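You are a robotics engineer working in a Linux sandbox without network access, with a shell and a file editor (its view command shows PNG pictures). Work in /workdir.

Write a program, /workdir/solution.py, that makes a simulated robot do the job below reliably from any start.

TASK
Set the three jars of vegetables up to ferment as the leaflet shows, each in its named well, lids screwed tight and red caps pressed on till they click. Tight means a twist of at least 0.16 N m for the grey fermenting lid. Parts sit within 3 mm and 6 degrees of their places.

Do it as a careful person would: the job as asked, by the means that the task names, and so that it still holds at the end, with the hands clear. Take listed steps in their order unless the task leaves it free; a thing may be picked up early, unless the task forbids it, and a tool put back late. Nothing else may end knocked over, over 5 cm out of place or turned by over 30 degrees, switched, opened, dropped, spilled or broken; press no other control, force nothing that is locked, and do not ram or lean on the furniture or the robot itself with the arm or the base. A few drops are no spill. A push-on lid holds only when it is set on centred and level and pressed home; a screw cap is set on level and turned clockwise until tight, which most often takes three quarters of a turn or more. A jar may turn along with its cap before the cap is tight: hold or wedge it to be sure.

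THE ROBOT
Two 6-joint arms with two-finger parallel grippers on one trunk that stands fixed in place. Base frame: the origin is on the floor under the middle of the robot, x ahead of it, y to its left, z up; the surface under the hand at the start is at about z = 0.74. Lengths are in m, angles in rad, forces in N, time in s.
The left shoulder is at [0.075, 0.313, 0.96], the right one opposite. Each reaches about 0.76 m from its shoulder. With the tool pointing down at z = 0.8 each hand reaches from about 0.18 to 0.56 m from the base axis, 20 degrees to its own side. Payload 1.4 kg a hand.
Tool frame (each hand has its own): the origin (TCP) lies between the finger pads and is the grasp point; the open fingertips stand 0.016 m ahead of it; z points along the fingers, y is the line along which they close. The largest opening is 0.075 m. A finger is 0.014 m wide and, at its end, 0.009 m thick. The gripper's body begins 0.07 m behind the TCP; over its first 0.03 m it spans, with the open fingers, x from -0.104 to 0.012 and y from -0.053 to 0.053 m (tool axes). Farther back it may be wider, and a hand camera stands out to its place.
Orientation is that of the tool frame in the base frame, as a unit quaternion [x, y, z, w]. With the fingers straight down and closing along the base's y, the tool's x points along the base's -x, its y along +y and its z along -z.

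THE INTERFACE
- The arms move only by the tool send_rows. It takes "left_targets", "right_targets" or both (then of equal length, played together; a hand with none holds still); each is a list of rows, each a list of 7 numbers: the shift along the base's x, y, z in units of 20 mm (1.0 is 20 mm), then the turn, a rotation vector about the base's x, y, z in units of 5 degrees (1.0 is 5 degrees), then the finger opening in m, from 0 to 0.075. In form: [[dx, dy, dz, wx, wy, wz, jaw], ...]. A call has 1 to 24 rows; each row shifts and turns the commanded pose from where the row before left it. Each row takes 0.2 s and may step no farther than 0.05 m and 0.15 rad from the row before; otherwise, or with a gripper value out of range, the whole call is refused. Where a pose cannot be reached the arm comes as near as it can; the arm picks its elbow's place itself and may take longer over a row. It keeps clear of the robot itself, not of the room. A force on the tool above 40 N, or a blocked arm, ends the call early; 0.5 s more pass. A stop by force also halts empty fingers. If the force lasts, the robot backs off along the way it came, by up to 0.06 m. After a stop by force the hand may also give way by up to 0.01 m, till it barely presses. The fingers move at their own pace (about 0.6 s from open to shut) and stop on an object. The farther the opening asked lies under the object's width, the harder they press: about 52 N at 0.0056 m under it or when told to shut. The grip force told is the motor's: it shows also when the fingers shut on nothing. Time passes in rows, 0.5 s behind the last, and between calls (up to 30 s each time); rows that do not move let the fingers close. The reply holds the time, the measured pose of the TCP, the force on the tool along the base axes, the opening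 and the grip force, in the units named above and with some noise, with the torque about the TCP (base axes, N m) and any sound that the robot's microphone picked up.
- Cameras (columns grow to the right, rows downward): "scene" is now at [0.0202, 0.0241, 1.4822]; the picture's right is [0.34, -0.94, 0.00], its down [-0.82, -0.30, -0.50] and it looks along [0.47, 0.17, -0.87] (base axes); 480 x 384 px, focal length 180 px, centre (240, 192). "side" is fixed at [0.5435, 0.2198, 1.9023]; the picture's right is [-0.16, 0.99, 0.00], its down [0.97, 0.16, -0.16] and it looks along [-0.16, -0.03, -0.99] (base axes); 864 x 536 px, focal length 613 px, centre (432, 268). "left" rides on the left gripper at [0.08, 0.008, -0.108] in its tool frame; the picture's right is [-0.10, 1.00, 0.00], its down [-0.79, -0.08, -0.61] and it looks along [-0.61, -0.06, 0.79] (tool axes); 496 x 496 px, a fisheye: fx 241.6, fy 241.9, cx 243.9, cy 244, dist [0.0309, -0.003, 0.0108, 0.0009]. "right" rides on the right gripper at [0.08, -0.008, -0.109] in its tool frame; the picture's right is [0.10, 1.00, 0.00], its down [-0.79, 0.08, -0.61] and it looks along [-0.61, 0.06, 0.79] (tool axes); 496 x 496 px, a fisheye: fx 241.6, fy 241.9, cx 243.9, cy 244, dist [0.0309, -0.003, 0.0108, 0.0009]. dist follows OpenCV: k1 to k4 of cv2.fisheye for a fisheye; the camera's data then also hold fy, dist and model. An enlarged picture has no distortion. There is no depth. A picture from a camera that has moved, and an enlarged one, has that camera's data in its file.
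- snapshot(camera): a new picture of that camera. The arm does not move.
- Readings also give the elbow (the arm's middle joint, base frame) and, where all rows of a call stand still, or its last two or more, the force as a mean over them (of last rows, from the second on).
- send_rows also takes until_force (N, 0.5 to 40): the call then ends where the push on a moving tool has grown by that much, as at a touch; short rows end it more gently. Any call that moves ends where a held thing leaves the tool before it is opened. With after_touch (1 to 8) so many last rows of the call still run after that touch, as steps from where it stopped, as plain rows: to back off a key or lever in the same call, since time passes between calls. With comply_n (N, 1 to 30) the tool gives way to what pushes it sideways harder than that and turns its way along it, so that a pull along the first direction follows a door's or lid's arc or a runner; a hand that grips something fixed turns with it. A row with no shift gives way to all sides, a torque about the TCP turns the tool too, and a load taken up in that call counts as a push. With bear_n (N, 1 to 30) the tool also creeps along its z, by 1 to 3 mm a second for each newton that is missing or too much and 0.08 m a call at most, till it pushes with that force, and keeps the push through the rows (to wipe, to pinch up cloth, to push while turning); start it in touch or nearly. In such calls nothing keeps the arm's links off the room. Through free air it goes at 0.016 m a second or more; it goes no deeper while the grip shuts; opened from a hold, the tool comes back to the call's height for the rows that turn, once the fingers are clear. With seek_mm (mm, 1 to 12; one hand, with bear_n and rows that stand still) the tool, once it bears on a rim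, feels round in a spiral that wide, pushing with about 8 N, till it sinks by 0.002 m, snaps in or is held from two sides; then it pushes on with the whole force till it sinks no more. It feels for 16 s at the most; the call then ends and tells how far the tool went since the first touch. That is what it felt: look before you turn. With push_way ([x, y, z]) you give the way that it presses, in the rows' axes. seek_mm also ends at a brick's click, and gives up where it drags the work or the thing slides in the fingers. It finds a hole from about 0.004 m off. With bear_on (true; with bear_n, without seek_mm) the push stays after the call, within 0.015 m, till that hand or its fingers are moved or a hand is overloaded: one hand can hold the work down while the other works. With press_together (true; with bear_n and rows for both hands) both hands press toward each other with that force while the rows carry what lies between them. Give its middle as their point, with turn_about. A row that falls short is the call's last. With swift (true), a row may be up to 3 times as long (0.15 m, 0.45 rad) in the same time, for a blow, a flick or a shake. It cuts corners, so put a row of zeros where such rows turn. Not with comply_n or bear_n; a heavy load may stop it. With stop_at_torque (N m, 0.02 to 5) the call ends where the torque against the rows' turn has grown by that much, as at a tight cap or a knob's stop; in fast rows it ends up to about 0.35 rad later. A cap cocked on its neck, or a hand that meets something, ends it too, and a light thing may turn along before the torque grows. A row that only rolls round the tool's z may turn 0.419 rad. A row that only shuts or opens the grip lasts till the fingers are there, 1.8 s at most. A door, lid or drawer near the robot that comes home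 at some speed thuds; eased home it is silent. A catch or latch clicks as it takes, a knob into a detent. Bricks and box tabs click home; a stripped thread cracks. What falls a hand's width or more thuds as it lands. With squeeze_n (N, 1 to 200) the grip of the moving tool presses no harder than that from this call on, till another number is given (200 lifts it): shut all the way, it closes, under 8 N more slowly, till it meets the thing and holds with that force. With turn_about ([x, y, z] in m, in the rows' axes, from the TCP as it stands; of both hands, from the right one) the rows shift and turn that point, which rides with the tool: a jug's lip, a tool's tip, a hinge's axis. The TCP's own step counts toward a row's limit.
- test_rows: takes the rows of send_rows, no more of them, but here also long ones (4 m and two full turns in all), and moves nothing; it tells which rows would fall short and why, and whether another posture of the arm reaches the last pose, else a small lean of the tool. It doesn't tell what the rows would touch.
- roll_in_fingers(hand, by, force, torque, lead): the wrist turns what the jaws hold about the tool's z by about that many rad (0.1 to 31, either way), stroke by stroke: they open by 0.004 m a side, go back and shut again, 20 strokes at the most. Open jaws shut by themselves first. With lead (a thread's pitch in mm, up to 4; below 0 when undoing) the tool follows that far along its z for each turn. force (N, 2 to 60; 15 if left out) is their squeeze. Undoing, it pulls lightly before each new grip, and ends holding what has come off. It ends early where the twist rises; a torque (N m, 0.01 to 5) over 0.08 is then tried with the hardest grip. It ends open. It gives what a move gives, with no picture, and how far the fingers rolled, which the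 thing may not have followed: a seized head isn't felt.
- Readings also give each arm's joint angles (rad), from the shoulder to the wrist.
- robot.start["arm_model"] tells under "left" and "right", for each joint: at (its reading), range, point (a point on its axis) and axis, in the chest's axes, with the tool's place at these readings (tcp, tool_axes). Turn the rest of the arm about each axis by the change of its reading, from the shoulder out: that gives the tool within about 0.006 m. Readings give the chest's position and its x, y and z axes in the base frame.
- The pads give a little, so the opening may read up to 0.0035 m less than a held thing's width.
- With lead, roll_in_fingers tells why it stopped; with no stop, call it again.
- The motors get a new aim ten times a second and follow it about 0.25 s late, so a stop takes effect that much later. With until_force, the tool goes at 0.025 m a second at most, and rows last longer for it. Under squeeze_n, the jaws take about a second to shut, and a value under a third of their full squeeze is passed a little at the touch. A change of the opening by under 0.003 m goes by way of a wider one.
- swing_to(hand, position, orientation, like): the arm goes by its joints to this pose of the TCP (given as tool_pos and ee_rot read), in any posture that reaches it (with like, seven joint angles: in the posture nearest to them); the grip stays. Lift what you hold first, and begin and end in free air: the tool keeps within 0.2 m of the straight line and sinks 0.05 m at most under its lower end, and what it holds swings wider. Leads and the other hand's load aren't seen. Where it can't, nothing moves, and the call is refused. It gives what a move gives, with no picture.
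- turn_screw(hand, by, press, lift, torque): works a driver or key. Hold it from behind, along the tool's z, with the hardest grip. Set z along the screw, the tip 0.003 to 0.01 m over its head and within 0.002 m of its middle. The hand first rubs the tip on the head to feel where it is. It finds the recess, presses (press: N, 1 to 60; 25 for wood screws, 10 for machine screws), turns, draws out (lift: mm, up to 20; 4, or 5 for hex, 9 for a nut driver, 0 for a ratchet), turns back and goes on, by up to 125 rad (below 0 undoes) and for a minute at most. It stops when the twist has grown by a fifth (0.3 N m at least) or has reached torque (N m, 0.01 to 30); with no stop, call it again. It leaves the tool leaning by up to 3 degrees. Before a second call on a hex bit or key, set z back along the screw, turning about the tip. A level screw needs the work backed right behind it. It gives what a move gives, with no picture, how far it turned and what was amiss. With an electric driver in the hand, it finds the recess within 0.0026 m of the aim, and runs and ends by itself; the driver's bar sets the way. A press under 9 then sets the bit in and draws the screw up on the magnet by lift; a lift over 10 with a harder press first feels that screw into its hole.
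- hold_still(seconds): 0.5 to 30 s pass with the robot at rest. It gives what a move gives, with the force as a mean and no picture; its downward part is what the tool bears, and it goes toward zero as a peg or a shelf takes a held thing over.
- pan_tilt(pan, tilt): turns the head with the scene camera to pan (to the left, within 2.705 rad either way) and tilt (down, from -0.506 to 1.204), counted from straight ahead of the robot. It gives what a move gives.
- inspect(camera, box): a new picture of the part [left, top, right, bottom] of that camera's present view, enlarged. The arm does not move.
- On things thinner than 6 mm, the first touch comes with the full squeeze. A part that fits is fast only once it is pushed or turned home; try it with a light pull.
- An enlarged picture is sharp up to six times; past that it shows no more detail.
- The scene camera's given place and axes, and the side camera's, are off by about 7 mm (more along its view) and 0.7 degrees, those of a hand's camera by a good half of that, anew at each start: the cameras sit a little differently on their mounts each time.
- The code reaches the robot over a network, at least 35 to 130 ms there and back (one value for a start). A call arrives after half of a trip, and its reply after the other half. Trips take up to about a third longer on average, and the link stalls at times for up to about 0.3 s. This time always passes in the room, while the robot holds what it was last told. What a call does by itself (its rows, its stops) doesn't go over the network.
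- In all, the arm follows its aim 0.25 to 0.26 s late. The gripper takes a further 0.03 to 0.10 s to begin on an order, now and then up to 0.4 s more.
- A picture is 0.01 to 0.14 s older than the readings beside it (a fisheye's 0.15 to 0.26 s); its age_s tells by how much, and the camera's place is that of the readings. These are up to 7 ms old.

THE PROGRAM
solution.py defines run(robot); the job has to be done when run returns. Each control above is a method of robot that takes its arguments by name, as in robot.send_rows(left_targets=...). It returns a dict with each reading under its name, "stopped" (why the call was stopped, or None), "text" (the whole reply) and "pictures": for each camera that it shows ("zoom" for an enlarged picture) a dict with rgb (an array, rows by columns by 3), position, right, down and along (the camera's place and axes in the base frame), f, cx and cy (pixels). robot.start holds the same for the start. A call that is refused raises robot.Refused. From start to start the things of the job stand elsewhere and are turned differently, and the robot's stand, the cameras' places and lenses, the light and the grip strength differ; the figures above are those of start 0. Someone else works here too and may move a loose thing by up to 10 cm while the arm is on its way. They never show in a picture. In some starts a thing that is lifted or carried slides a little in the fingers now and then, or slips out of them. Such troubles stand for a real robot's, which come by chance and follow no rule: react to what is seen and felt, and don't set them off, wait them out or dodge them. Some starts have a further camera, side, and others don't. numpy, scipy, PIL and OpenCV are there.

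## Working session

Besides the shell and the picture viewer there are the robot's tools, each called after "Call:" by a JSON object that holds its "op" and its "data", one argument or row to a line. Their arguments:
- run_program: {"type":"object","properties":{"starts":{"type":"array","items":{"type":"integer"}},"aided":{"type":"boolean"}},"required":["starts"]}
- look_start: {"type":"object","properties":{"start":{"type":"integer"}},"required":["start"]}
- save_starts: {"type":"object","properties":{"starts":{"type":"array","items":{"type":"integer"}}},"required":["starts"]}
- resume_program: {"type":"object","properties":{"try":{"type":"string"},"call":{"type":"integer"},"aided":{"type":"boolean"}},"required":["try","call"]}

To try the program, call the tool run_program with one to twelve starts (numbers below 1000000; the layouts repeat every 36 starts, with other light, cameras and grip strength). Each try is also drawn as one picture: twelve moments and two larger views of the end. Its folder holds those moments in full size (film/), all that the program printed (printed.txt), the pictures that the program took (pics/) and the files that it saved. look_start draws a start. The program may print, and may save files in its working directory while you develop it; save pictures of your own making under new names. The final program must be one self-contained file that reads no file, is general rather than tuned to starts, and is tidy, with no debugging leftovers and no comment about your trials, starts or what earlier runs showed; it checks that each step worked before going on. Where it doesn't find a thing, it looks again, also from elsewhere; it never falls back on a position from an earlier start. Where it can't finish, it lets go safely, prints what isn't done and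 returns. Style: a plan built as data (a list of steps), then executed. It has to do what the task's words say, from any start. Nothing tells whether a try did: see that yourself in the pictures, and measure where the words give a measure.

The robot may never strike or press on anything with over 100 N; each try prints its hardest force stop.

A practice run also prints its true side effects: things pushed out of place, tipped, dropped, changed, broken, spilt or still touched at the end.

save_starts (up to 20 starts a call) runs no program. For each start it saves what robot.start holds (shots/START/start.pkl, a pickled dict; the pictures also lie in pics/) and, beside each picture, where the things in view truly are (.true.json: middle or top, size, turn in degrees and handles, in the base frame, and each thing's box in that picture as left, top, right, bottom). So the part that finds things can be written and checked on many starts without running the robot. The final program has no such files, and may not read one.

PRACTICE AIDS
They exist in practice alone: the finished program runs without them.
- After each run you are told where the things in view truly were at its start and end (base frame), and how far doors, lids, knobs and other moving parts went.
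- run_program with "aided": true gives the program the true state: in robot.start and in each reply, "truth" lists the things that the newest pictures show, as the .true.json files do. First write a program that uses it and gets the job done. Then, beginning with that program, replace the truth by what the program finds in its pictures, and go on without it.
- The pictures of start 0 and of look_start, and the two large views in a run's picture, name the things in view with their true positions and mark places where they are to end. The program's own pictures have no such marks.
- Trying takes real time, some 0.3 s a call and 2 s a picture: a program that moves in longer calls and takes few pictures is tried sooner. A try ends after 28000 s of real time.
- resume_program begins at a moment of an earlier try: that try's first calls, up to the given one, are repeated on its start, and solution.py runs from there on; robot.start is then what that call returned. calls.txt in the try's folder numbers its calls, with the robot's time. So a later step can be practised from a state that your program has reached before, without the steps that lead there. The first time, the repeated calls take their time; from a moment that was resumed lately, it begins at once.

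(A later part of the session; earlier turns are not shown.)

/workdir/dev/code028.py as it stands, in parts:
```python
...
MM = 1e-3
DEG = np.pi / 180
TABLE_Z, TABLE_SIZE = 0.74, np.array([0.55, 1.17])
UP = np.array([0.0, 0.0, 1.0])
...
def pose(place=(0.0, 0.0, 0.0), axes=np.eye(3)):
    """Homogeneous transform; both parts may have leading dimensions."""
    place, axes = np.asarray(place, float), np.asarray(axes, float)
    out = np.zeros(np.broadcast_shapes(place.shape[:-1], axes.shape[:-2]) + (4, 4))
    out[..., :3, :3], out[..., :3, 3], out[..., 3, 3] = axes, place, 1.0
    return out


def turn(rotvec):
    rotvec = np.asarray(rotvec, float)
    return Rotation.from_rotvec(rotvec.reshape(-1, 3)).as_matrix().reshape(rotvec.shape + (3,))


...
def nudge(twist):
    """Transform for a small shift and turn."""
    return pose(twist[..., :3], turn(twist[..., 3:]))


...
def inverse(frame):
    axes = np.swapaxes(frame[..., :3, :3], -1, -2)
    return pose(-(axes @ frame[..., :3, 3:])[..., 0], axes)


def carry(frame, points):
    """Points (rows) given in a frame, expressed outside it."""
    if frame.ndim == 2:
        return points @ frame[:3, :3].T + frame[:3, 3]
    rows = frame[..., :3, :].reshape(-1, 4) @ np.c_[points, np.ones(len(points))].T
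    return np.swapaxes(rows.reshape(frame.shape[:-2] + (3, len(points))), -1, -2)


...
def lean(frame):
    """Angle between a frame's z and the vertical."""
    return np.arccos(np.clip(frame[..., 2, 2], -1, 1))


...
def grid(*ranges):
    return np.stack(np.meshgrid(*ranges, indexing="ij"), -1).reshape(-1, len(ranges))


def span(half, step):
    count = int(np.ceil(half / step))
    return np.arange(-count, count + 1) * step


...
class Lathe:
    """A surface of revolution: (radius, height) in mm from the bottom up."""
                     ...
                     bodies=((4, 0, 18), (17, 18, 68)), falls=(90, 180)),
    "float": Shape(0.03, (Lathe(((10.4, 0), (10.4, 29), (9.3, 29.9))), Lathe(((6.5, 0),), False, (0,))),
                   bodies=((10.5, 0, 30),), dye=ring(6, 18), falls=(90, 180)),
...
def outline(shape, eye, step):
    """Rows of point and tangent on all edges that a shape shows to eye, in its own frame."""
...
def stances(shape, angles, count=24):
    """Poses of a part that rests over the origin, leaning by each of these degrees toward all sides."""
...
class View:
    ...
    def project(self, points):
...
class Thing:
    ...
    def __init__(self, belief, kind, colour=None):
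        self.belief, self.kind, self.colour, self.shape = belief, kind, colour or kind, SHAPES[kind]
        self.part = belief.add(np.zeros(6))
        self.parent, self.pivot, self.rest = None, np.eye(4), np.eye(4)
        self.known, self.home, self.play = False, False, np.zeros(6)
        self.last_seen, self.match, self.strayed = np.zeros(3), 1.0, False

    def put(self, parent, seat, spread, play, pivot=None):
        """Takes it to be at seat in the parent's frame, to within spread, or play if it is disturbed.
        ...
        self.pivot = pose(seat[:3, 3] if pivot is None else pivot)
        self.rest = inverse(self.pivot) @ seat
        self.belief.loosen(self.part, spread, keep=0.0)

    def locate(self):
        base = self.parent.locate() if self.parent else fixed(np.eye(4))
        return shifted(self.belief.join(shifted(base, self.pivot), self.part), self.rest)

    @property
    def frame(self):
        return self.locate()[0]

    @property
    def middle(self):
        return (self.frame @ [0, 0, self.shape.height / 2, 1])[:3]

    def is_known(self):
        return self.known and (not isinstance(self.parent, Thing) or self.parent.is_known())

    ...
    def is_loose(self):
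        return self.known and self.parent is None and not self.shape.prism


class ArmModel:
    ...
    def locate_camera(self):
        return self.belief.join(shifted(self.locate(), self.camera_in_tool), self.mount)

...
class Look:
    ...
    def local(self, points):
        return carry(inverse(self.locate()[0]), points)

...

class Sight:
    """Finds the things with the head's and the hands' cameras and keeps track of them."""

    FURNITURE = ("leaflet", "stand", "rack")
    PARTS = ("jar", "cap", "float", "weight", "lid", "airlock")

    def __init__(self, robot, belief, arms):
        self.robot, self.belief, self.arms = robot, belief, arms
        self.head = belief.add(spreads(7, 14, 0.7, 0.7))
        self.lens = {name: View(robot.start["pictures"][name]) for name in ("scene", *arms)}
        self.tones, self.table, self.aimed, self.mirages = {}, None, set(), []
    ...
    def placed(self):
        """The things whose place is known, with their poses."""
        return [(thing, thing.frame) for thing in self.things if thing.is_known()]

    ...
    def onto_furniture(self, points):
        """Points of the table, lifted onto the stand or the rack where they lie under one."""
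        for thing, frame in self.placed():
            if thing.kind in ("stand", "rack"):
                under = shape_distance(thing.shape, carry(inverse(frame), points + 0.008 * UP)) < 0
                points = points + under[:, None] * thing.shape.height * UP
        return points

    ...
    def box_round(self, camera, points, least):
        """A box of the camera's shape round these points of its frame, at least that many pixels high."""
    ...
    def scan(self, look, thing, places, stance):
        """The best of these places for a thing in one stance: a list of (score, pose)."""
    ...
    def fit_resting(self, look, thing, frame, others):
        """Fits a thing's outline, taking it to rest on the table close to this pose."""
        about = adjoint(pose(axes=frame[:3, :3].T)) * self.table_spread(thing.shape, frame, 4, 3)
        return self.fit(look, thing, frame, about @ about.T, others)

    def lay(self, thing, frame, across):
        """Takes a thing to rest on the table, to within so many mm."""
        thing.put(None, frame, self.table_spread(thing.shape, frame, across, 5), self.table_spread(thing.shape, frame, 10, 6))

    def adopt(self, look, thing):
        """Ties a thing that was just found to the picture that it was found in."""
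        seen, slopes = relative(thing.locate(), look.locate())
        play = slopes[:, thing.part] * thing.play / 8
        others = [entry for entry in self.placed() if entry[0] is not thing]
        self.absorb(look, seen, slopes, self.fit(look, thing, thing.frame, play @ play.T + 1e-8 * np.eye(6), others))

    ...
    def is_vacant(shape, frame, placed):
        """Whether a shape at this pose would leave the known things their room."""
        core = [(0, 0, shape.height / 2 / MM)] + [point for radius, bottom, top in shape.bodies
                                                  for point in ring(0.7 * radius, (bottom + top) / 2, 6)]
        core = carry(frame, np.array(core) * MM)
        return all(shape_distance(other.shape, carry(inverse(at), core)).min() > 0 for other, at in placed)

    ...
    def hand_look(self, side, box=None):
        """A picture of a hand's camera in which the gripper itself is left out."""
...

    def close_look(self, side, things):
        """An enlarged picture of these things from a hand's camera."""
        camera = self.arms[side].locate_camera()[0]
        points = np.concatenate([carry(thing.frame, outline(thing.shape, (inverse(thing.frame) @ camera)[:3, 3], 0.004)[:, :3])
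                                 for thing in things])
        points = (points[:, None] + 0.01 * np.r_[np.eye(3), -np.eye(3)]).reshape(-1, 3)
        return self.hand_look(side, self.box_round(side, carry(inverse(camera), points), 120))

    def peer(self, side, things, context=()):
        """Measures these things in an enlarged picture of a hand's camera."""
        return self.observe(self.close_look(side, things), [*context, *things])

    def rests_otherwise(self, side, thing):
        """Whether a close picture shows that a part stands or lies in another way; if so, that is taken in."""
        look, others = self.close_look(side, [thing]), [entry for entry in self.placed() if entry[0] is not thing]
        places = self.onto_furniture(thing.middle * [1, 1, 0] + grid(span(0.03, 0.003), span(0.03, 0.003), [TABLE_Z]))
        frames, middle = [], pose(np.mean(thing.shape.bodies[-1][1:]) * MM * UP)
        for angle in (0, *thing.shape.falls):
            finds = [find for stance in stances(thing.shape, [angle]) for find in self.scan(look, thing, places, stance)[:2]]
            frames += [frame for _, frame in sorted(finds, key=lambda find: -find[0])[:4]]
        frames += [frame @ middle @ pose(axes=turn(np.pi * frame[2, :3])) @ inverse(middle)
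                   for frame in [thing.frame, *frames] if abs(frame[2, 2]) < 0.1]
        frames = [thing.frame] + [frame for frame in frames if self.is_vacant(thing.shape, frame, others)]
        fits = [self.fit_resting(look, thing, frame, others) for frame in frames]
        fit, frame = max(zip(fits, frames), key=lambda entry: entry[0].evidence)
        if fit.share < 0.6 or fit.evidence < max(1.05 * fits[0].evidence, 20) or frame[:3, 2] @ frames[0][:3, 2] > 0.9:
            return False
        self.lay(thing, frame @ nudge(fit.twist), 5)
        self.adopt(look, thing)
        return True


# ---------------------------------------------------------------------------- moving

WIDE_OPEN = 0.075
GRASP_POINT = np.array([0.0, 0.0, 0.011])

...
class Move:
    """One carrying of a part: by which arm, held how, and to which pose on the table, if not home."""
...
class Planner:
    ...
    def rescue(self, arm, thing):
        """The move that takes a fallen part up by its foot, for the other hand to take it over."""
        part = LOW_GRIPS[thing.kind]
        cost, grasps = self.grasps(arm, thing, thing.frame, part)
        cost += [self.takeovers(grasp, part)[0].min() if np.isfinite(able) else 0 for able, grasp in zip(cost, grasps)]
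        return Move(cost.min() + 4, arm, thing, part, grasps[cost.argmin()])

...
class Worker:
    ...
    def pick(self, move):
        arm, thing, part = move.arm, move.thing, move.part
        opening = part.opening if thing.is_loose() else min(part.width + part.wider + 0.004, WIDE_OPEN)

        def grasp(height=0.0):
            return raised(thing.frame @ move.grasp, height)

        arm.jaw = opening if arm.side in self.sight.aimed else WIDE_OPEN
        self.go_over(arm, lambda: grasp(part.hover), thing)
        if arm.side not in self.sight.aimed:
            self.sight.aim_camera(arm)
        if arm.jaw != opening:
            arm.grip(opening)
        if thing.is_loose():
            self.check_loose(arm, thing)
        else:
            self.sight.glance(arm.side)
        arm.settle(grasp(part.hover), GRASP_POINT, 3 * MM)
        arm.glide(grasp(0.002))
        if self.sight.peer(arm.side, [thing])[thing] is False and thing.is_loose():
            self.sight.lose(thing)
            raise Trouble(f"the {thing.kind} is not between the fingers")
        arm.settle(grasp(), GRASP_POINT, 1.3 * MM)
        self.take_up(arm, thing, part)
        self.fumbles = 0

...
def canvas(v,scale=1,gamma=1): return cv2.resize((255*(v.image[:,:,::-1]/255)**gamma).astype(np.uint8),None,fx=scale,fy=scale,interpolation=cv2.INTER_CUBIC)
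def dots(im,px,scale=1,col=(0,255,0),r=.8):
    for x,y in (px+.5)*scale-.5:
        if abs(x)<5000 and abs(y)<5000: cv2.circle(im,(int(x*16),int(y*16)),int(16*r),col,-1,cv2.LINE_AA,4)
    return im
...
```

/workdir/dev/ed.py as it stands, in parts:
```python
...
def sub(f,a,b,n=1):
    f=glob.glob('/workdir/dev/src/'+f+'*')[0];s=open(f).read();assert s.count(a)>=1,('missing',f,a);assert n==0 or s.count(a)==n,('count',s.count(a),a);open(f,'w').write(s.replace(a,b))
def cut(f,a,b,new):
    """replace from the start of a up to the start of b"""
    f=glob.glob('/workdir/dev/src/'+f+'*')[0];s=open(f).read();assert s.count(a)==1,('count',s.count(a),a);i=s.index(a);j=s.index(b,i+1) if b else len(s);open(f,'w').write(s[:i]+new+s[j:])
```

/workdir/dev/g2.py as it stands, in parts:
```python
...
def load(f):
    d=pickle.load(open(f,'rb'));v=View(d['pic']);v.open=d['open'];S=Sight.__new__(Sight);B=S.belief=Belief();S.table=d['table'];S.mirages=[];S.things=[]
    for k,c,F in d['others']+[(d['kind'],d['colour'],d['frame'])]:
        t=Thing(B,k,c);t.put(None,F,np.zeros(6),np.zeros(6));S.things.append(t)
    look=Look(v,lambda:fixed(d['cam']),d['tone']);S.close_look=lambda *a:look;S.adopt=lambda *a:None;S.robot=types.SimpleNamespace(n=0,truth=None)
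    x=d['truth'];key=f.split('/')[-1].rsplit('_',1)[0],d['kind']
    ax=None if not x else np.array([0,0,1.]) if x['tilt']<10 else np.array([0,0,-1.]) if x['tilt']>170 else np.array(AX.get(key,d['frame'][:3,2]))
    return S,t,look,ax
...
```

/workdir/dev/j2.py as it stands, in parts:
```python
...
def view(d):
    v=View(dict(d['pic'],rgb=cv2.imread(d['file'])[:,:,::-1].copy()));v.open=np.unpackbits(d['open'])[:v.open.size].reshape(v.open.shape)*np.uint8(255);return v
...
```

```bash
cd /workdir/dev; cat g2.py; echo ------; cat g3.py; echo ------; cat g1.py; echo -----; cat ed.py; echo ----; cat build.py; nproc; sed -n 118,146p src/60_planner.py
```

```text
import rp,sys
from rp import *
rp.LOG=open(os.devnull,'w')
AX={('028_start12','jar'):(-.7,-.7,0),('028_start2','jar'):(.7,-.7,0),('028_start5','jar'):(-1,0,0),('028_start1','float'):(-.7,.7,0),('028_start16','float'):(0,1,0),('028_start5','airlock'):(0,-1,0)}
def load(f):
    d=pickle.load(open(f,'rb'));v=View(d['pic']);v.open=d['open'];S=Sight.__new__(Sight);B=S.belief=Belief();S.table=d['table'];S.mirages=[];S.things=[]
    for k,c,F in d['others']+[(d['kind'],d['colour'],d['frame'])]:
        t=Thing(B,k,c);t.put(None,F,np.zeros(6),np.zeros(6));S.things.append(t)
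    look=Look(v,lambda:fixed(d['cam']),d['tone']);S.close_look=lambda *a:look;S.adopt=lambda *a:None;S.robot=types.SimpleNamespace(n=0,truth=None)
    x=d['truth'];key=f.split('/')[-1].rsplit('_',1)[0],d['kind']
    ax=None if not x else np.array([0,0,1.]) if x['tilt']<10 else np.array([0,0,-1.]) if x['tilt']>170 else np.array(AX.get(key,d['frame'][:3,2]))
    return S,t,look,ax
if __name__=='__main__':
  for f in sorted(glob.glob('rests/'+sys.argv[1]+'*')):
    S,t,look,ax=load(f)
    if ax is None or len(sys.argv)>2 and t.kind not in sys.argv[2:]: continue
    o=[];m=S.fit_resting
    def fr(look,t,F,others):
        x=m(look,t,F,others);n=len(x.points);d=norm(look.locate()[0][:3,3]-F[:3,3])/.2;o.append((F[:3,2]@ax>.9,n*x.share*d,n*(1-x.share)*d,lean(F)/DEG));return x
    S.fit_resting=fr;was=t.frame[:3,2]@ax>.9;r=S.rests_otherwise('left',t);s=''
    for lam in(1,.5,.25):
        g=max([e[1]-lam*e[2] for e in o if e[0]],default=-999);b=max([(e[1]-lam*e[2],e[3]) for e in o if not e[0]],default=(-999,0));s+=f' | {g:.0f} {b[0]:.0f}@{b[1]:.0f}'+(' XX' if b[0]>g else ' ~' if b[0]>.9*g else '')
    print(f[6:-4],t.kind,'%.0f'%(np.arccos(ax[2])/DEG),'ok' if was else 'wrong','->','ok' if t.frame[:3,2]@ax>.9 else 'WRONG',s)
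------
from g2 import *
for f,ax in(('028_start1_377',(0,0,-1)),('028_start1_335',None)):
    S,t,look,_=load(f'rests/{f}.pkl');mid=pose(.015*UP)
    F=t.frame@mid@pose(axes=turn([np.pi,0,0] if ax else np.pi*t.frame[2,:3]))@inverse(mid);o=[]
    for r in np.arange(6,7.6,.15):
      for z in(0,):
        t.shape=replace(SHAPES['float'],lathes=(SHAPES['float'].lathes[0],Lathe(((r,z),),False,(0,))));x=S.fit_resting(look,t,F,[]);o.append('%.2f:%.2f'%(r,x.share))
    print(f,*o)
    t.shape=SHAPES['float'];x=S.fit_resting(look,t,F,[]);cv2.imwrite(f'/tmp/{f}.png',dots(canvas(look.view,2),look.view.project(look.local(carry(F@nudge(x.twist),x.points))),2)[250:800,250:800])
------
# collect the inputs of rests_otherwise from a run
import sys,os
os.environ['CODE']=f'/workdir/dev/code{sys.argv[1]}.py'
from rp import *
LOG=open(os.devnull,'w')
for st in sys.argv[2:]:
    run=f'{sys.argv[1]}_start{st}'
    ns=[int(l.split()[1]) for l in open(rundir(run)+'/log.txt') if l.startswith('  RESTS')]
    for n in ns:
        got=[];old=Sight.close_look
        def cl(s,side,things):
            look=old(s,side,things)
            if s.robot.n==n:
                t=things[0];x=true_of(s,t);v=look.view
                pickle.dump(dict(kind=t.kind,colour=t.colour,frame=t.frame,cam=look.locate()[0],tone=look.table_tone,open=v.open,pic=s.robot.last['pictures']['zoom'],table=s.table,
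                  others=[(o.kind,o.colour,F) for o,F in s.placed() if o is not t],truth=x),open(f'rests/{run}_{n}.pkl','wb'));got.append(1);raise End('end')
            return look
        Sight.close_look=cl
        replay(run,n);Sight.close_look=old
        if not got: print('missed',run,n)
-----
import glob
def sub(f,a,b,n=1):
    f=glob.glob('/workdir/dev/src/'+f+'*')[0];s=open(f).read();assert s.count(a)>=1,('missing',f,a);assert n==0 or s.count(a)==n,('count',s.count(a),a);open(f,'w').write(s.replace(a,b))
def cut(f,a,b,new):
    """replace from the start of a up to the start of b"""
    f=glob.glob('/workdir/dev/src/'+f+'*')[0];s=open(f).read();assert s.count(a)==1,('count',s.count(a),a);i=s.index(a);j=s.index(b,i+1) if b else len(s);open(f,'w').write(s[:i]+new+s[j:])
----
import glob,sys
s=''.join(open(f).read().rstrip('\n')+'\n\n\n' for f in sorted(glob.glob('/workdir/dev/src/*.py'))).rstrip('\n')+'\n'
if len(sys.argv)>1 and sys.argv[1]!='final':
    s+=open('/workdir/dev/harness.py').read()+''.join(open(f).read() for f in sys.argv[2:])
open('/workdir/solution.py','w').write(s);compile(s,'solution.py','exec');print(len(s.split('\n')),'lines')
2
                frames[kind] = raised(frames[PARTS[kind].onto], PARTS[kind].seat)
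                obstacles.append((SHAPES[kind], frames[kind]))
        return obstacles

    def gaps(self, arm, joints, opening, obstacles, load=None):
        """The least room round hand, arm and load at each of these joints."""
        links, tool = arm.links_at(joints)
        balls, sizes = hand_balls(opening)
        load = np.zeros((0, 3)) if load is None else load
        centres = np.r_[balls, load]
        _, axes, told_tool = chain(arm.side, joints)
        from_robot = room_from_robot(arm.side, carry(told_tool, centres))
        motor = links[:, 4] + 0.06 * axes[:, 4]
        forearm = np.linspace(links[:, 3], links[:, 2], 7, axis=1)
        centres = np.concatenate([carry(tool, centres), motor[:, None], forearm], 1)
        radii = np.r_[sizes, np.zeros(len(load)), np.full(8, 0.037)]
        at_tips = np.r_[balls[:, 2] > 0, np.zeros(len(load) + 8)]
        far_edge = self.sight.table[np.argsort(self.sight.table[:, 0])[2:]]
        wall = np.interp(centres[..., 1], *far_edge[np.argsort(far_edge[:, 1])].T[::-1]) + 0.01 - centres[..., 0]
        room = (np.minimum(centres[..., 2] - TABLE_Z + 0.008 * at_tips, wall) - radii).clip(None, self.FAR)
        room[:, :-8] = np.minimum(room[:, :-8], from_robot - radii[:-8])
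        for shape, frame in obstacles:
            hull = carry(frame, hull_of(shape))
            low, high = hull.min(0) - self.FAR, hull.max(0) + self.FAR
            near = (centres[..., 2] < high[2]) & (abs(centres[..., 0] - (low[0] + high[0]) / 2) < (high[0] - low[0]) / 2) \
                & (abs(centres[..., 1] - (low[1] + high[1]) / 2) < (high[1] - low[1]) / 2)
            distance = shape_distance(shape, carry(inverse(frame), centres[near])) - radii[np.nonzero(near)[1]]
            room[near] = np.minimum(room[near], distance)
        return room.min(1)
```

```bash
cd /workdir/dev; cat harness.py; echo ------; cat topple.py; echo -----; cat sm.py; ls rests | head -60
```

```text
# ======================= dev harness
import os,sys,time,traceback,pickle
np.set_printoptions(precision=4,suppress=True,linewidth=170)
LOG=sys.stdout;DATA=None;T0=time.time();WRITE_OV=True
def log(*a): LOG.write(' '.join(map(str,a))+'\n')
def f1(v,k=1e3): return '['+' '.join('%.1f'%(x*k) for x in np.ravel(v))+']'
def canvas(v,scale=1,gamma=1): return cv2.resize((255*(v.image[:,:,::-1]/255)**gamma).astype(np.uint8),None,fx=scale,fy=scale,interpolation=cv2.INTER_CUBIC)
def dots(im,px,scale=1,col=(0,255,0),r=.8):
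    for x,y in (px+.5)*scale-.5:
        if abs(x)<5000 and abs(y)<5000: cv2.circle(im,(int(x*16),int(y*16)),int(16*r),col,-1,cv2.LINE_AA,4)
    return im
class Counter:
    def __init__(s,robot,n=0): s.robot=robot;s.start=robot.start;s.Refused=robot.Refused;s.n=n;s.truth={};s.last=None
    def __getattr__(s,n):
        if n.startswith('__'): raise AttributeError(n)
        def f(**k):
            r=getattr(s.robot,n)(**k);s.n+=1;s.last=r
            if r.get('truth') and r.get('pictures'): s.truth=r['truth']
            if DATA:
                d=dict(r);d['pictures']={c:{a:b for a,b in p.items() if a!='rgb'} for c,p in r.get('pictures',{}).items()}
                pickle.dump((s.n,n,k,d),DATA);DATA.flush()
            for line in r.get('text','').split('\n'):
                if any(w in line.lower() for w in('sound','click','thud','crack','heard','stopped','short','reach','left the')): log('   TEXT',s.n,line[:300])
            return r
        return f
OWN={}
class Pick(pickle.Pickler):
    def persistent_id(s,o):
        if isinstance(o,Counter): return 'robot'
        if isinstance(o,type) and o.__module__==Counter.__module__ and o.__name__ in globals(): return 'cls '+o.__name__
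    def reducer_override(s,o):
        if isinstance(o,View): return (object.__new__,(View,),{k:v for k,v in o.__dict__.items() if k in('focal','centre','fisheye','told','size')})
        if type(o).__module__==Counter.__module__ and isinstance(o,Exception): return (type(o),(str(o),))
        return NotImplemented
def dump(o,f): Pick(open(f,'wb')).dump(o)
def undump(f,robot):
    u=pickle.Unpickler(open(f,'rb'));u.persistent_load=lambda i:robot if i=='robot' else globals()[i[4:]];return u.load()
def overlay(S,look,scale=1,only=None):
    im=canvas(look.view,scale,.8);m=cv2.resize(look.view.open,None,fx=scale,fy=scale)<128;im[m]=im[m]*.75;P=S.placed()
    for t,F in P:
        if (only and t not in only) or t.kind in('rack','leaflet') and only: continue
        r=S.visible_outline(look,t.shape,F,[e for e in P if e[0] is not t])[0]
        if len(r): dots(im,look.view.project(look.local(carry(F,r[::2,:3]))),scale,r=.6)
    return im
def wrap(cls,name):
    def deco(f):
        old=getattr(cls,name);setattr(cls,name,lambda s,*a,**k:f(old,s,*a,**k))
    return deco
NOTE=[]
@wrap(Sight,'absorb')
def _(old,s,look,seen,slopes,fit,*a):
    NOTE.append(fit);return old(s,look,seen,slopes,fit,*a)
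def true_of(s,t):
    c=[x for x in (s.robot.truth or []) if x['name'].split()[-1]==t.kind and norm(np.array(x['centre'])-t.middle)<.03]
    return min(c,key=lambda x:norm(np.array(x['centre'])-t.middle)) if c else None
@wrap(Sight,'observe')
def _(old,s,look,things):
    out=[];m=s.measure
    def meas(look,t,placed):
        NOTE.clear();v=m(look,t,placed)
        if v is not None:
            e=f'{t.kind[:3]}:'+('MISS' if not v else '%.2f'%NOTE[-1].share)
            if v and (len(things)<5 or norm(NOTE[-1].twist[:3])>.003): e+=f1(t.frame[:3,:3]@NOTE[-1].twist[:3])
            out.append(e)
        elif len(things)<5: out.append(f'{t.kind[:3]}:none')
        return v
    s.measure=meas
    try: v=old(s,look,things)
    finally: del s.measure
    tr=''
    if len(things)<5:
        for t in things:
            x=t.is_known() and true_of(s,t)
            if x: tr+=f" {t.kind[:3]}{'*' if t.in_hand() else ''}-true{f1(t.middle-x['centre'])} lean {lean(t.frame)/DEG:.1f}/{x['tilt']}"
    log(f'  look {s.robot.n}',' '.join(out),tr)
    if WRITE_OV: cv2.imwrite(f'ov/{s.robot.n:04d}.jpg',overlay(s,look,1,things if len(things)<5 else None))
    return v
@wrap(Sight,'lose')
def _(old,s,t):
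    if t.known: log('  LOSE',t.kind,f1(t.middle))
    return old(s,t)
@wrap(Sight,'adopt')
def _(old,s,look,t):
    old(s,look,t);x=true_of(s,t);log('  FOUND',t.kind,f1(t.middle),'lean %.0f'%(lean(t.frame)/DEG),f1(t.frame[:3,2],1),'share %.2f'%NOTE[-1].share,x and f1(t.middle-x['centre']))
@wrap(Sight,'survey')
def _(old,s):
    old(s);log('  SURVEY missing',[t.kind for t in s.things if not t.known])
@wrap(Arm,'drive')
def _(old,s,path,free=True,press=0.):
    try: old(s,path,free,press)
    finally:
        T=chain(s.side,np.array([path[-1],s.joints]))[2];r=s.reply;h=''
        if s.held and not free:
            x=tru_(s.robot,s.held);h=f' foot {s.held.frame[2,3]*1e3:.1f} true {x}'
            if s.held.kind=='lid': h+=' jar %s'%(tru_(s.robot,s.held,'jar',.08),)
        log(f"  drv {s.robot.n} {s.side[0]} n{len(path)} at{f1(s.frame[:3,3])} miss{f1((T[1]-T[0])[:3,3])} F{f1(r[s.side+'_wrist_force'],1)} Tz {s.felt()[1][2]:.2f} w {s.opening*1e3:.1f}",'' if free else f'p{np.max(press):.0f}',h)
def tru_(robot,thing,kind=None,d=.03):
    c=[x for x in (robot.last or {}).get('truth') or [] if x['name'].split()[-1]==(kind or thing.kind) and norm(np.array(x['centre'])-thing.middle)<d]
    c.sort(key=lambda x:norm(np.array(x['centre'])-thing.middle))
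    return c and ' '.join('%.0f'%v for v in (*np.array(c[0]['centre'])*1e3,c[0]['yaw'],c[0]['tilt']))
@wrap(Arm,'grip')
def _(old,s,*a,**k):
    p=s.frame;r=old(s,*a,**k);log(f"  grip {s.robot.n} {a} -> {s.opening*1e3:.1f} f {s.reply[s.side+'_finger_force']} moved{f1((s.frame-p)[:3,3])}");return r
@wrap(Worker,'pick')
def _(old,s,m):
    z=m.grasp[:3,2];log(f'PICK {m.thing.kind} {m.arm.side} at{f1(m.thing.middle)} cost {m.cost:.2f} tilt {np.arccos(-z[2])/DEG:.0f} short {m.part.short} place {m.place is not None and (f1(m.place[:3,3]),f1(m.place[:3,2],1))}');return old(s,m)
@wrap(Worker,'attempt')
def _(old,s,step):
    if DATA: dump((s,PLAN),f'ck_{s.robot.n:04d}.pkl')
    log(f"STEP {step} {'(recover)' if s.trouble else ''} try {step.tries} call {s.robot.n} cpu {time.process_time():.0f} wall {time.time()-T0:.0f}")
    return old(s,step)
for _n in('fit','recover','look_round','make_room'):
    @wrap(Worker,_n)
    def _(old,s,*a):
        try: return old(s,*a)
        except Exception as e:
            log('TROUBLE',repr(e),'at',[f'{f.name}:{f.lineno}' for f in traceback.extract_tb(e.__traceback__) if f.name not in('_','<lambda>')])
            if not isinstance(e,Trouble): log(traceback.format_exc())
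            raise
def report(W):
    S=W.sight
    for v in VEGETABLES:
        o=[]
        for k in PARTS:
            t=W.sitting(k,v)
            if t:
                x,b=true_of(S,t),true_of(S,t.parent);r=inverse(t.parent.frame)@t.frame
                o.append(f"{k} est{f1(r[:3,3]-PARTS[k].seat*UP)}"+(f" true{f1(np.array(x['centre'])-b['centre'])} t{x['tilt']}" if x and b else ''))
        log('END',v,' | '.join(o))
def run(robot):
    global LOG,DATA,PLAN
    LOG=open('log.txt','w',buffering=1);DATA=open('replies.pkl','wb');os.makedirs('ov',exist_ok=True)
    d=dict(robot.start);pickle.dump(d,open('start.pkl','wb'))
    import builtins;globals()['print']=lambda *a,**k:log('PRINT',*a)
    PLAN,worker=make_plan(),Worker(Counter(robot))
    PLAN=PLAN_FILTER(PLAN)
    try:
        HOOK(worker)
        while step:=worker.next_step(PLAN):
            worker.attempt(step)
            if time.time()-T0>WALL_LIMIT: log('WALL LIMIT');break
        worker.finish()
    except BaseException: log(traceback.format_exc());builtins.print('CRASH')
    dump((worker,PLAN),f'ck_{worker.robot.n:04d}.pkl');report(worker)
    undone=[str(step) for step in PLAN if step.kind and not worker.is_done(step)]
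    log('UNDONE',undone,'calls',worker.robot.n,f'cpu {time.process_time():.0f} wall {time.time()-T0:.0f}');builtins.print('undone',len(undone))
PLAN_FILTER=lambda p:p
HOOK=lambda w:None
WALL_LIMIT=6000
@wrap(Worker,'hand_over')
def _(old,s,m):
    log('HANDOVER',m.thing.kind);r=old(s,m);log('HANDED');return r
@wrap(Planner,'meeting')
def _(old,s,a,b):
    fr,gr=old(s,a,b);log('  MEET',f1(fr[:3,3]),f1(fr[:3,2],1),'taker',f1(tilt_and_heading(gr),1/DEG),'giver',f1(tilt_and_heading(inverse(a.held.frame)@a.frame),1/DEG));return fr,gr
@wrap(Sight,'rests_otherwise')
def _(old,s,side,t):
    o=[];m=s.fit_resting
    def fr(look,t,F,others):
        f=m(look,t,F,others);o.append((f.evidence,lean(F)/DEG,f.share));return f
    s.fit_resting=fr
    try: r=old(s,side,t)
    finally: del s.fit_resting
    best={}
    for e in sorted(o[1:]): best[round(e[1])]=e
    x=true_of(s,t);log(f'  RESTS {s.robot.n}',t.kind,r,'now %.0f@%.0f/%.2f'%o[0],'|',' '.join('%.0f@%.0f/%.2f'%e for e in best.values()),'true tilt',x and x['tilt']);return r
------
ANG={'jar':(80,95),'weight':(100,135),'lid':(115,150),'airlock':(70,100),'float':(80,140),'cap':(115,150)}
def topple(self,step,kind):
    S,P=self.sight,self.planner
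    if step.tries>2 or any(t.strayed and not t.home for t in S.all(kind)): return
    rng=np.random.default_rng(int(abs(self.robot.start['left_tool_pos'][0])*1e5)+len(kind))
    ms=[];part=PARTS[kind];tl=np.arange(-75,86,10)*DEG
    for t in S.all(kind):
        if t.is_loose() and t.colour in(kind,VEG):
            for arm in self.arms.values():
                c,g=P.grasps(arm,t,t.frame,tilts=tl)
                if not np.isfinite(c.min()): continue
                for spot in P.free_spots(t,S.arms['left'],arm,P.obstacles(t))[:2]:
                    for ang in np.linspace(*ANG[kind],3):
                        for st in stances(t.shape,[ang],8):
                            pl=pose(spot+(.012 if kind=='jar' else .03)*UP)@st;c2,g2=P.grasps(arm,t,pl,tilts=tl);b=(c+c2).argmin()
                            ms.append((Move((c+c2)[b]+rng.uniform(0,1.5)-ang/40,arm,t,part,g[b],pl),g2[b]))
    m,g2=min(ms,key=lambda m:m[0].cost)
    if not np.isfinite(m.cost): log('CANNOT TOPPLE',kind);return
    self.pick(m);arm,t=m.arm,m.thing
    arm.rise(.04);self.go_over(arm,lambda:m.place@g2)
    arm.held=None;arm.grip(WIDE_OPEN);S.lose(t);step.done=True;arm.rise(.06)
    log('TOPPLED',kind,f1(t.last_seen),'lean %.0f'%(lean(m.place)/DEG))
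    raise Trouble('toppled')
for _k in PARTS: setattr(Worker,'topple_'+_k,lambda s,st,k=_k:topple(s,st,k))
@wrap(Planner,'best_move')
def _(old,s,things,base):
    if things[0].parent is not base and any(t.strayed for t in s.sight.all(things[0].kind)):
        things=[t for t in things if t.strayed]
        if not things: raise Trouble('fallen one not seen')
    return old(s,things,base)
VEG='beet'
def PLAN_FILTER(p):
    return [Step('look_round')]+[s for k in PARTS for s in (Step('topple_'+k),Step('fit',k,VEG))]
Worker.MOST_TRIES=5
_next=Worker.next_step
-----
import sys,glob,re
for d in sorted(glob.glob(f'/workdir/runs/{sys.argv[1]}_start*'),key=lambda d:int(d.split('start')[1])):
    print('==',d.split('/')[-1]);step=''
    for l in open(d+'/log.txt'):
        l=l.rstrip()
        if l.startswith('STEP'): step=re.sub(r' for the| cpu.*','',l[5:])
        elif l.startswith('TROUBLE'): print('  ',step,'|',l[8:200])
        elif l.startswith('  LOSE') or 'SURVEY' in l and '[]' not in l: print('     ',l.strip())
        elif 'TEXT' in l and 'snap' not in l: print('     ',l.strip()[:160])
        elif l.startswith('PICK') and 'spot None' not in l and '-r' in sys.argv: print('     relay',l[5:120])
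        elif l.startswith('END'):
            o=[]
            for p in l[4:].split(' | '):
                m=re.search(r'(\w+) est\[(\S+) (\S+) (\S+)\](?: true\[(\S+) (\S+) (\S+)\] t(\d+))?',p)
                if m:
                    e=(float(m[2])**2+float(m[3])**2)**.5;t=m[5] and (float(m[5])**2+float(m[6])**2)**.5
                    if e>2.0 or abs(float(m[4]))>1.5 or t and (t>2.3 or int(m[8])>2): o.append(m[0])
            if o: print('   END',l.split()[1],' | '.join(o))
        elif l.startswith(('UNDONE','Traceback','WALL')): print('  ',l[:200])
028_start12_103.pkl
028_start12_21.pkl
028_start12_53.pkl
028_start12_58.pkl
028_start12_76.pkl
028_start12_81.pkl
028_start12_98.pkl
028_start16_130.pkl
028_start16_168.pkl
028_start16_187.pkl
028_start16_203.pkl
028_start16_305.pkl
028_start16_327.pkl
028_start16_377.pkl
028_start16_382.pkl
028_start16_400.pkl
028_start16_44.pkl
028_start16_68.pkl
028_start1_123.pkl
028_start1_163.pkl
028_start1_263.pkl
028_start1_285.pkl
028_start1_335.pkl
028_start1_377.pkl
028_start1_47.pkl
028_start1_70.pkl
028_start2_47.pkl
028_start2_52.pkl
028_start2_57.pkl
028_start2_62.pkl
028_start2_67.pkl
028_start5_111.pkl
028_start5_115.pkl
028_start5_119.pkl
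028_start5_187.pkl
028_start5_223.pkl
028_start5_232.pkl
028_start5_240.pkl
028_start5_249.pkl
028_start5_258.pkl
028_start5_53.pkl
028_start5_58.pkl
028_start8_128.pkl
028_start8_166.pkl
028_start8_244.pkl
028_start8_275.pkl
028_start8_296.pkl
028_start8_345.pkl
028_start8_368.pkl
028_start8_47.pkl
028_start8_71.pkl
```

```bash
cd /workdir/dev; python build.py dev; time python g2.py 028 2>&1 | tail -60; sed -i 's/np.arange(6,7.6,.15)/np.arange(6,9.6,.3)/' g3.py; python g3.py
```

```text
2474 lines
028_start12_103 weight 0 ok -> ok  | 133 -158@127 | 172 -61@127 | 191 -11@180
028_start12_21 jar 0 ok -> ok  | 291 -824@90 | 442 -347@90 | 518 -94@90
028_start12_53 jar 90 wrong -> ok  | 482 -3@90 | 651 221@90 | 736 334@90
028_start12_58 jar 90 ok -> ok  | 30 -104@90 | 260 68@90 | 375 155@90
028_start12_76 jar 90 wrong -> ok  | 602 27@90 | 725 232@90 | 786 335@90
028_start12_81 jar 90 ok -> ok  | 127 -120@90 | 325 54@90 | 424 141@90
028_start12_98 jar 90 wrong -> ok  | 627 12@90 | 748 213@90 | 808 314@90
028_start16_130 weight 127 ok -> ok  | 218 87@180 | 230 132@180 | 236 163@0
028_start16_168 weight 0 ok -> ok  | 234 18@180 | 258 78@180 | 269 109@180
028_start16_187 weight 0 ok -> ok  | 267 51@180 | 283 105@180 | 292 131@180
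028_start16_203 weight 0 ok -> ok  | 197 69@180 | 231 118@180 | 249 143@180
028_start16_305 airlock 90 ok -> ok  | 312 236@90 | 464 397@90 | 540 478@90
028_start16_327 airlock 0 ok -> ok  | 741 1@90 | 801 108@90 | 831 168@90
028_start16_377 float 90 wrong -> ok  | 107 66@90 | 153 103@90 | 176 121@90
028_start16_382 float 90 ok -> ok  | 207 171@90 | 211 184@90 | 213 191@90
028_start16_400 float 0 ok -> ok  | 219 122@180 | 221 165@180 | 222 186@180
028_start16_44 jar 90 ok -> ok  | 411 427@90 XX | 537 452@90 | 600 464@90
028_start16_68 jar 0 ok -> ok  | 804 -395@90 | 889 -118@90 | 932 45@90
028_start1_123 weight 127 ok -> ok  | 137 -130@127 | 186 -20@127 | 211 35@127
028_start1_163 weight 0 ok -> ok  | 218 27@180 | 245 88@180 | 259 119@180
028_start1_263 airlock 90 ok -> ok  | 426 192@90 | 553 370@90 | 616 460@90
028_start1_285 airlock 0 ok -> ok  | 747 81@90 | 810 209@90 | 842 273@90
028_start1_335 float 90 wrong -> WRONG  | 50 108@90 XX | 111 136@90 XX | 142 150@90 XX
028_start1_377 float 180 wrong -> WRONG  | 113 199@0 XX | 161 205@0 XX | 184 208@0 XX
028_start1_47 jar 90 ok -> ok  | 540 502@90 ~ | 649 517@90 | 704 525@90
028_start1_70 jar 0 ok -> ok  | 827 -164@90 | 924 163@90 | 973 327@90
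028_start2_47 jar 90 ok -> WRONG  | 192 287@90 XX | 428 387@90 ~ | 546 437@90
028_start2_52 jar 90 wrong -> ok  | 419 -34@90 | 445 204@90 | 459 322@90
028_start2_57 jar 90 ok -> WRONG  | 204 213@90 XX | 401 320@90 | 499 374@90
028_start2_62 jar 90 wrong -> ok  | 436 -22@90 | 459 214@90 | 470 332@90
028_start2_67 jar 90 ok -> WRONG  | 243 259@90 XX | 465 361@90 | 576 412@90
028_start5_115 weight 0 wrong -> ok  | 251 62@127 | 277 113@127 | 289 139@127
028_start5_119 weight 0 ok -> ok  | 222 61@180 | 250 115@180 | 264 142@180
028_start5_187 airlock 90 wrong -> WRONG  | -68 684@90 XX | 75 769@90 XX | 147 812@90 XX
028_start5_223 airlock 90 ok -> WRONG  | 469 368@90 | 581 489@90 | 638 550@90
028_start5_232 airlock 90 wrong -> ok  | 420 335@90 | 562 503@90 | 633 588@90 ~
028_start5_240 airlock 90 ok -> WRONG  | 495 382@90 | 603 502@90 | 657 562@90
028_start5_249 airlock 90 wrong -> ok  | 506 396@90 | 630 554@90 | 692 634@90 ~
028_start5_258 airlock 90 ok -> WRONG  | 506 367@90 | 615 493@90 | 670 556@90
028_start5_53 jar 90 wrong -> ok  | 615 131@90 | 736 310@90 | 797 399@90
028_start5_58 jar 90 ok -> ok  | 547 304@90 | 677 402@90 | 742 452@90
028_start8_128 weight 127 ok -> ok  | 143 -98@180 | 190 -11@180 | 214 33@180
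028_start8_166 weight 0 ok -> ok  | 141 -55@180 | 185 23@180 | 209 62@180
028_start8_244 airlock 0 ok -> ok  | 215 -19@90 | 361 73@90 | 435 127@90
028_start8_275 airlock 90 ok -> ok  | 391 225@90 | 525 391@90 | 592 475@90
028_start8_296 airlock 0 ok -> ok  | 776 59@90 | 824 160@90 | 848 245@180
028_start8_345 float 90 ok -> ok  | 223 161@90 | 224 196@90 | 224 214@90 ~
028_start8_368 float 0 ok -> ok  | 196 115@180 | 201 159@180 | 204 180@180
028_start8_47 jar 90 ok -> ok  | 380 359@90 ~ | 498 390@90 | 557 406@90
028_start8_71 jar 0 ok -> ok  | 710 -216@90 | 776 75@90 | 809 221@90
028_start1_377 6.00:0.63 6.30:0.64 6.60:0.71 6.90:0.63 7.20:0.79 7.50:0.83 7.80:0.78 8.10:0.81 8.40:0.93 8.70:0.77 9.00:0.83 9.30:0.77
028_start1_335 6.00:0.62 6.30:0.64 6.60:0.58 6.90:0.55 7.20:0.66 7.50:0.76 7.80:0.80 8.10:0.82 8.40:0.93 8.70:0.76 9.00:0.77 9.30:0.74
real	0m50.250s
user	0m50.072s
sys	0m2.435s
```

```bash
cd /workdir/dev; cat > e1.py <<'E'
from ed import *
sub('10','Lathe(((6.5, 0),), False, (0,))','Lathe(((8.4, 0),), False, (0,))')
cut('40','''
    @property
    def evidence(self):''','''

class Sight:''','')
cut('40','    def close_look(self, side, things):','    def peer(','''    def close_look(self, side, things, margin=0.01):
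        """An enlarged picture of these things from a hand's camera."""
        camera = self.arms[side].locate_camera()[0]
        points = np.concatenate([carry(thing.frame, outline(thing.shape, (inverse(thing.frame) @ camera)[:3, 3], 0.004)[:, :3])
                                 for thing in things])
        points = (points[:, None] + margin * np.r_[np.eye(3), -np.eye(3)]).reshape(-1, 3)
        return self.hand_look(side, self.box_round(side, carry(inverse(camera), points), 120))

''')
cut('40','    def rests_otherwise(',None,'''    def rests_otherwise(self, side, thing):
        """Whether a close picture shows that a part stands or lies in another way; if so, that is taken in."""
        shape, others = thing.shape, [entry for entry in self.placed() if entry[0] is not thing]
        look = self.close_look(side, [thing], 0.01 + 0.3 * shape.height * (lean(thing.frame) > 1))
        places = self.onto_furniture(thing.middle * [1, 1, 0] + grid(span(0.03, 0.003), span(0.03, 0.003), [TABLE_Z]))
        frames, plainest = [], shape.lathes[0].profile
        for angle in (0, *shape.falls):
            finds = [find for stance in stances(shape, [angle]) for find in self.scan(look, thing, places, stance)[:2]]
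            frames += [frame for _, frame in sorted(finds, key=lambda find: -find[0])[:4]]
        middle = pose((plainest[0][1] + plainest[-1][1]) / 2 * MM * UP)
        frames += [frame @ middle @ pose(axes=turn(np.pi * frame[2, :3])) @ inverse(middle)
                   for frame in [thing.frame, *frames] if abs(frame[2, 2]) < 0.1]
        frames = [thing.frame] + [frame for frame in frames if self.is_vacant(shape, frame, others)]
        fits = [self.fit_resting(look, thing, frame, others) for frame in frames]
        distances = norm(look.local(np.array(frames)[:, :3, 3]), axis=1)
        evidence = distances / distances[0] * [len(fit.points) * (fit.share - 0.25) for fit in fits]
        fit, frame = fits[evidence.argmax()], frames[evidence.argmax()]
        if fit.share < 0.6 or evidence.max() < max(thing.conviction * evidence[0], 25) or frame[:3, 2] @ frames[0][:3, 2] > 0.9:
            return False
        self.lay(thing, frame @ nudge(fit.twist), 5)
        self.adopt(look, thing)
        thing.conviction *= 1.12
        return True
''')
sub('30','''        self.last_seen, self.match, self.strayed = np.zeros(3), 1.0, False
''','''        self.last_seen, self.match, self.strayed = np.zeros(3), 1.0, False
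        self.conviction = 1.04    # how much better another stance must fit before it is believed
''')
sub('70','''        if self.sight.peer(arm.side, [thing])[thing] is False and thing.is_loose():''','''        if self.sight.peer(arm.side, [thing])[thing] is False and thing.is_loose() and lean(thing.frame) < 1:''')
sub('60','Move(cost.min() + 4, arm','Move(cost.min() + 3, arm')
E
python e1.py; sed -i "s/f=m(look,t,F,others);o.append((f.evidence,/f=m(look,t,F,others);o.append((len(f.points)*(f.share-.25)*norm(look.local(F[:3,3]))\/.2,/" harness.py; sed -i 's/S.close_look=lambda \*a:look/S.close_look=lambda *a,**k:look/' g2.py; python build.py dev; python g2.py 028 2>&1 | grep -E "WRONG|XX|~"
```

```text
2475 lines
028_start12_53 jar 90 wrong -> WRONG  | -263 -3@90 XX | -18 221@90 XX | 105 334@90 XX
028_start12_76 jar 90 wrong -> WRONG  | -240 27@90 XX | -11 232@90 XX | 103 335@90 XX
028_start16_382 float 90 ok -> ok  | 211 206@90 ~ | 224 220@90 ~ | 230 227@90 ~
028_start16_400 float 0 ok -> ok  | 219 178@180 | 221 212@180 ~ | 222 229@180 XX
028_start16_44 jar 90 ok -> ok  | 411 427@90 XX | 537 452@90 | 600 464@90
028_start1_47 jar 90 ok -> ok  | 540 502@90 ~ | 649 517@90 | 704 525@90
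028_start2_47 jar 90 ok -> ok  | 192 287@90 XX | 428 387@90 ~ | 546 437@90
028_start2_57 jar 90 ok -> ok  | 112 213@90 XX | 367 320@90 | 495 374@90
028_start2_67 jar 90 ok -> ok  | 243 259@90 XX | 465 361@90 | 576 413@90
028_start5_187 airlock 90 wrong -> WRONG  | -76 684@90 XX | 68 770@90 XX | 141 813@90 XX
028_start5_232 airlock 90 wrong -> ok  | 420 334@90 | 562 504@90 | 633 588@90 ~
028_start5_249 airlock 90 wrong -> ok  | 506 393@90 | 630 553@90 | 692 633@90 ~
028_start8_345 float 90 ok -> ok  | 214 178@90 | 214 210@90 ~ | 215 227@90 XX
028_start8_368 float 0 ok -> WRONG  | 196 179@180 ~ | 201 211@180 XX | 204 227@180 XX
028_start8_47 jar 90 ok -> ok  | 371 359@90 ~ | 488 390@90 | 547 406@90
```

```bash
cd /workdir/dev; cat > g4.py <<'E'
from g2 import *
ims=[]
for f in ('028_start8_368','028_start16_400','028_start1_377','028_start1_335','028_start8_345','028_start16_382'):
    S,t,look,_=load(f'rests/{f}.pkl');mid=pose(.015*UP)
    c=look.view.project(look.local(t.middle)).astype(int);row=[]
    for F in (None,t.frame,t.frame@mid@pose(axes=turn([np.pi,0,0] if abs(t.frame[2,2])>.5 else np.pi*t.frame[2,:3]))@inverse(mid)):
        im=canvas(look.view,1.5)
        if F is not None:
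            x=S.fit_resting(look,t,F,[]);dots(im,look.view.project(look.local(carry(F@nudge(x.twist),x.points))),1.5,r=.6);print(f,'%.0f'%(lean(F)/DEG),len(x.points),'%.2f'%x.share)
        im=cv2.copyMakeBorder(im,200,200,200,200,0);a,b=(c*1.5).astype(int)+200;row.append(im[b-130:b+130,a-130:a+130])
    ims.append(np.vstack(row))
cv2.imwrite('/tmp/g4.png',np.hstack(ims))
E
python g4.py
```

```text
028_start8_368 0 222 0.92
028_start8_368 180 358 0.79
028_start16_400 0 226 0.99
028_start16_400 180 372 0.74
028_start1_377 0 228 0.93
028_start1_377 180 360 0.93
028_start1_335 90 226 0.75
028_start1_335 90 354 0.93
028_start8_345 90 238 1.00
028_start8_345 90 402 0.79
028_start16_382 90 286 0.90
028_start16_382 90 286 0.89
```

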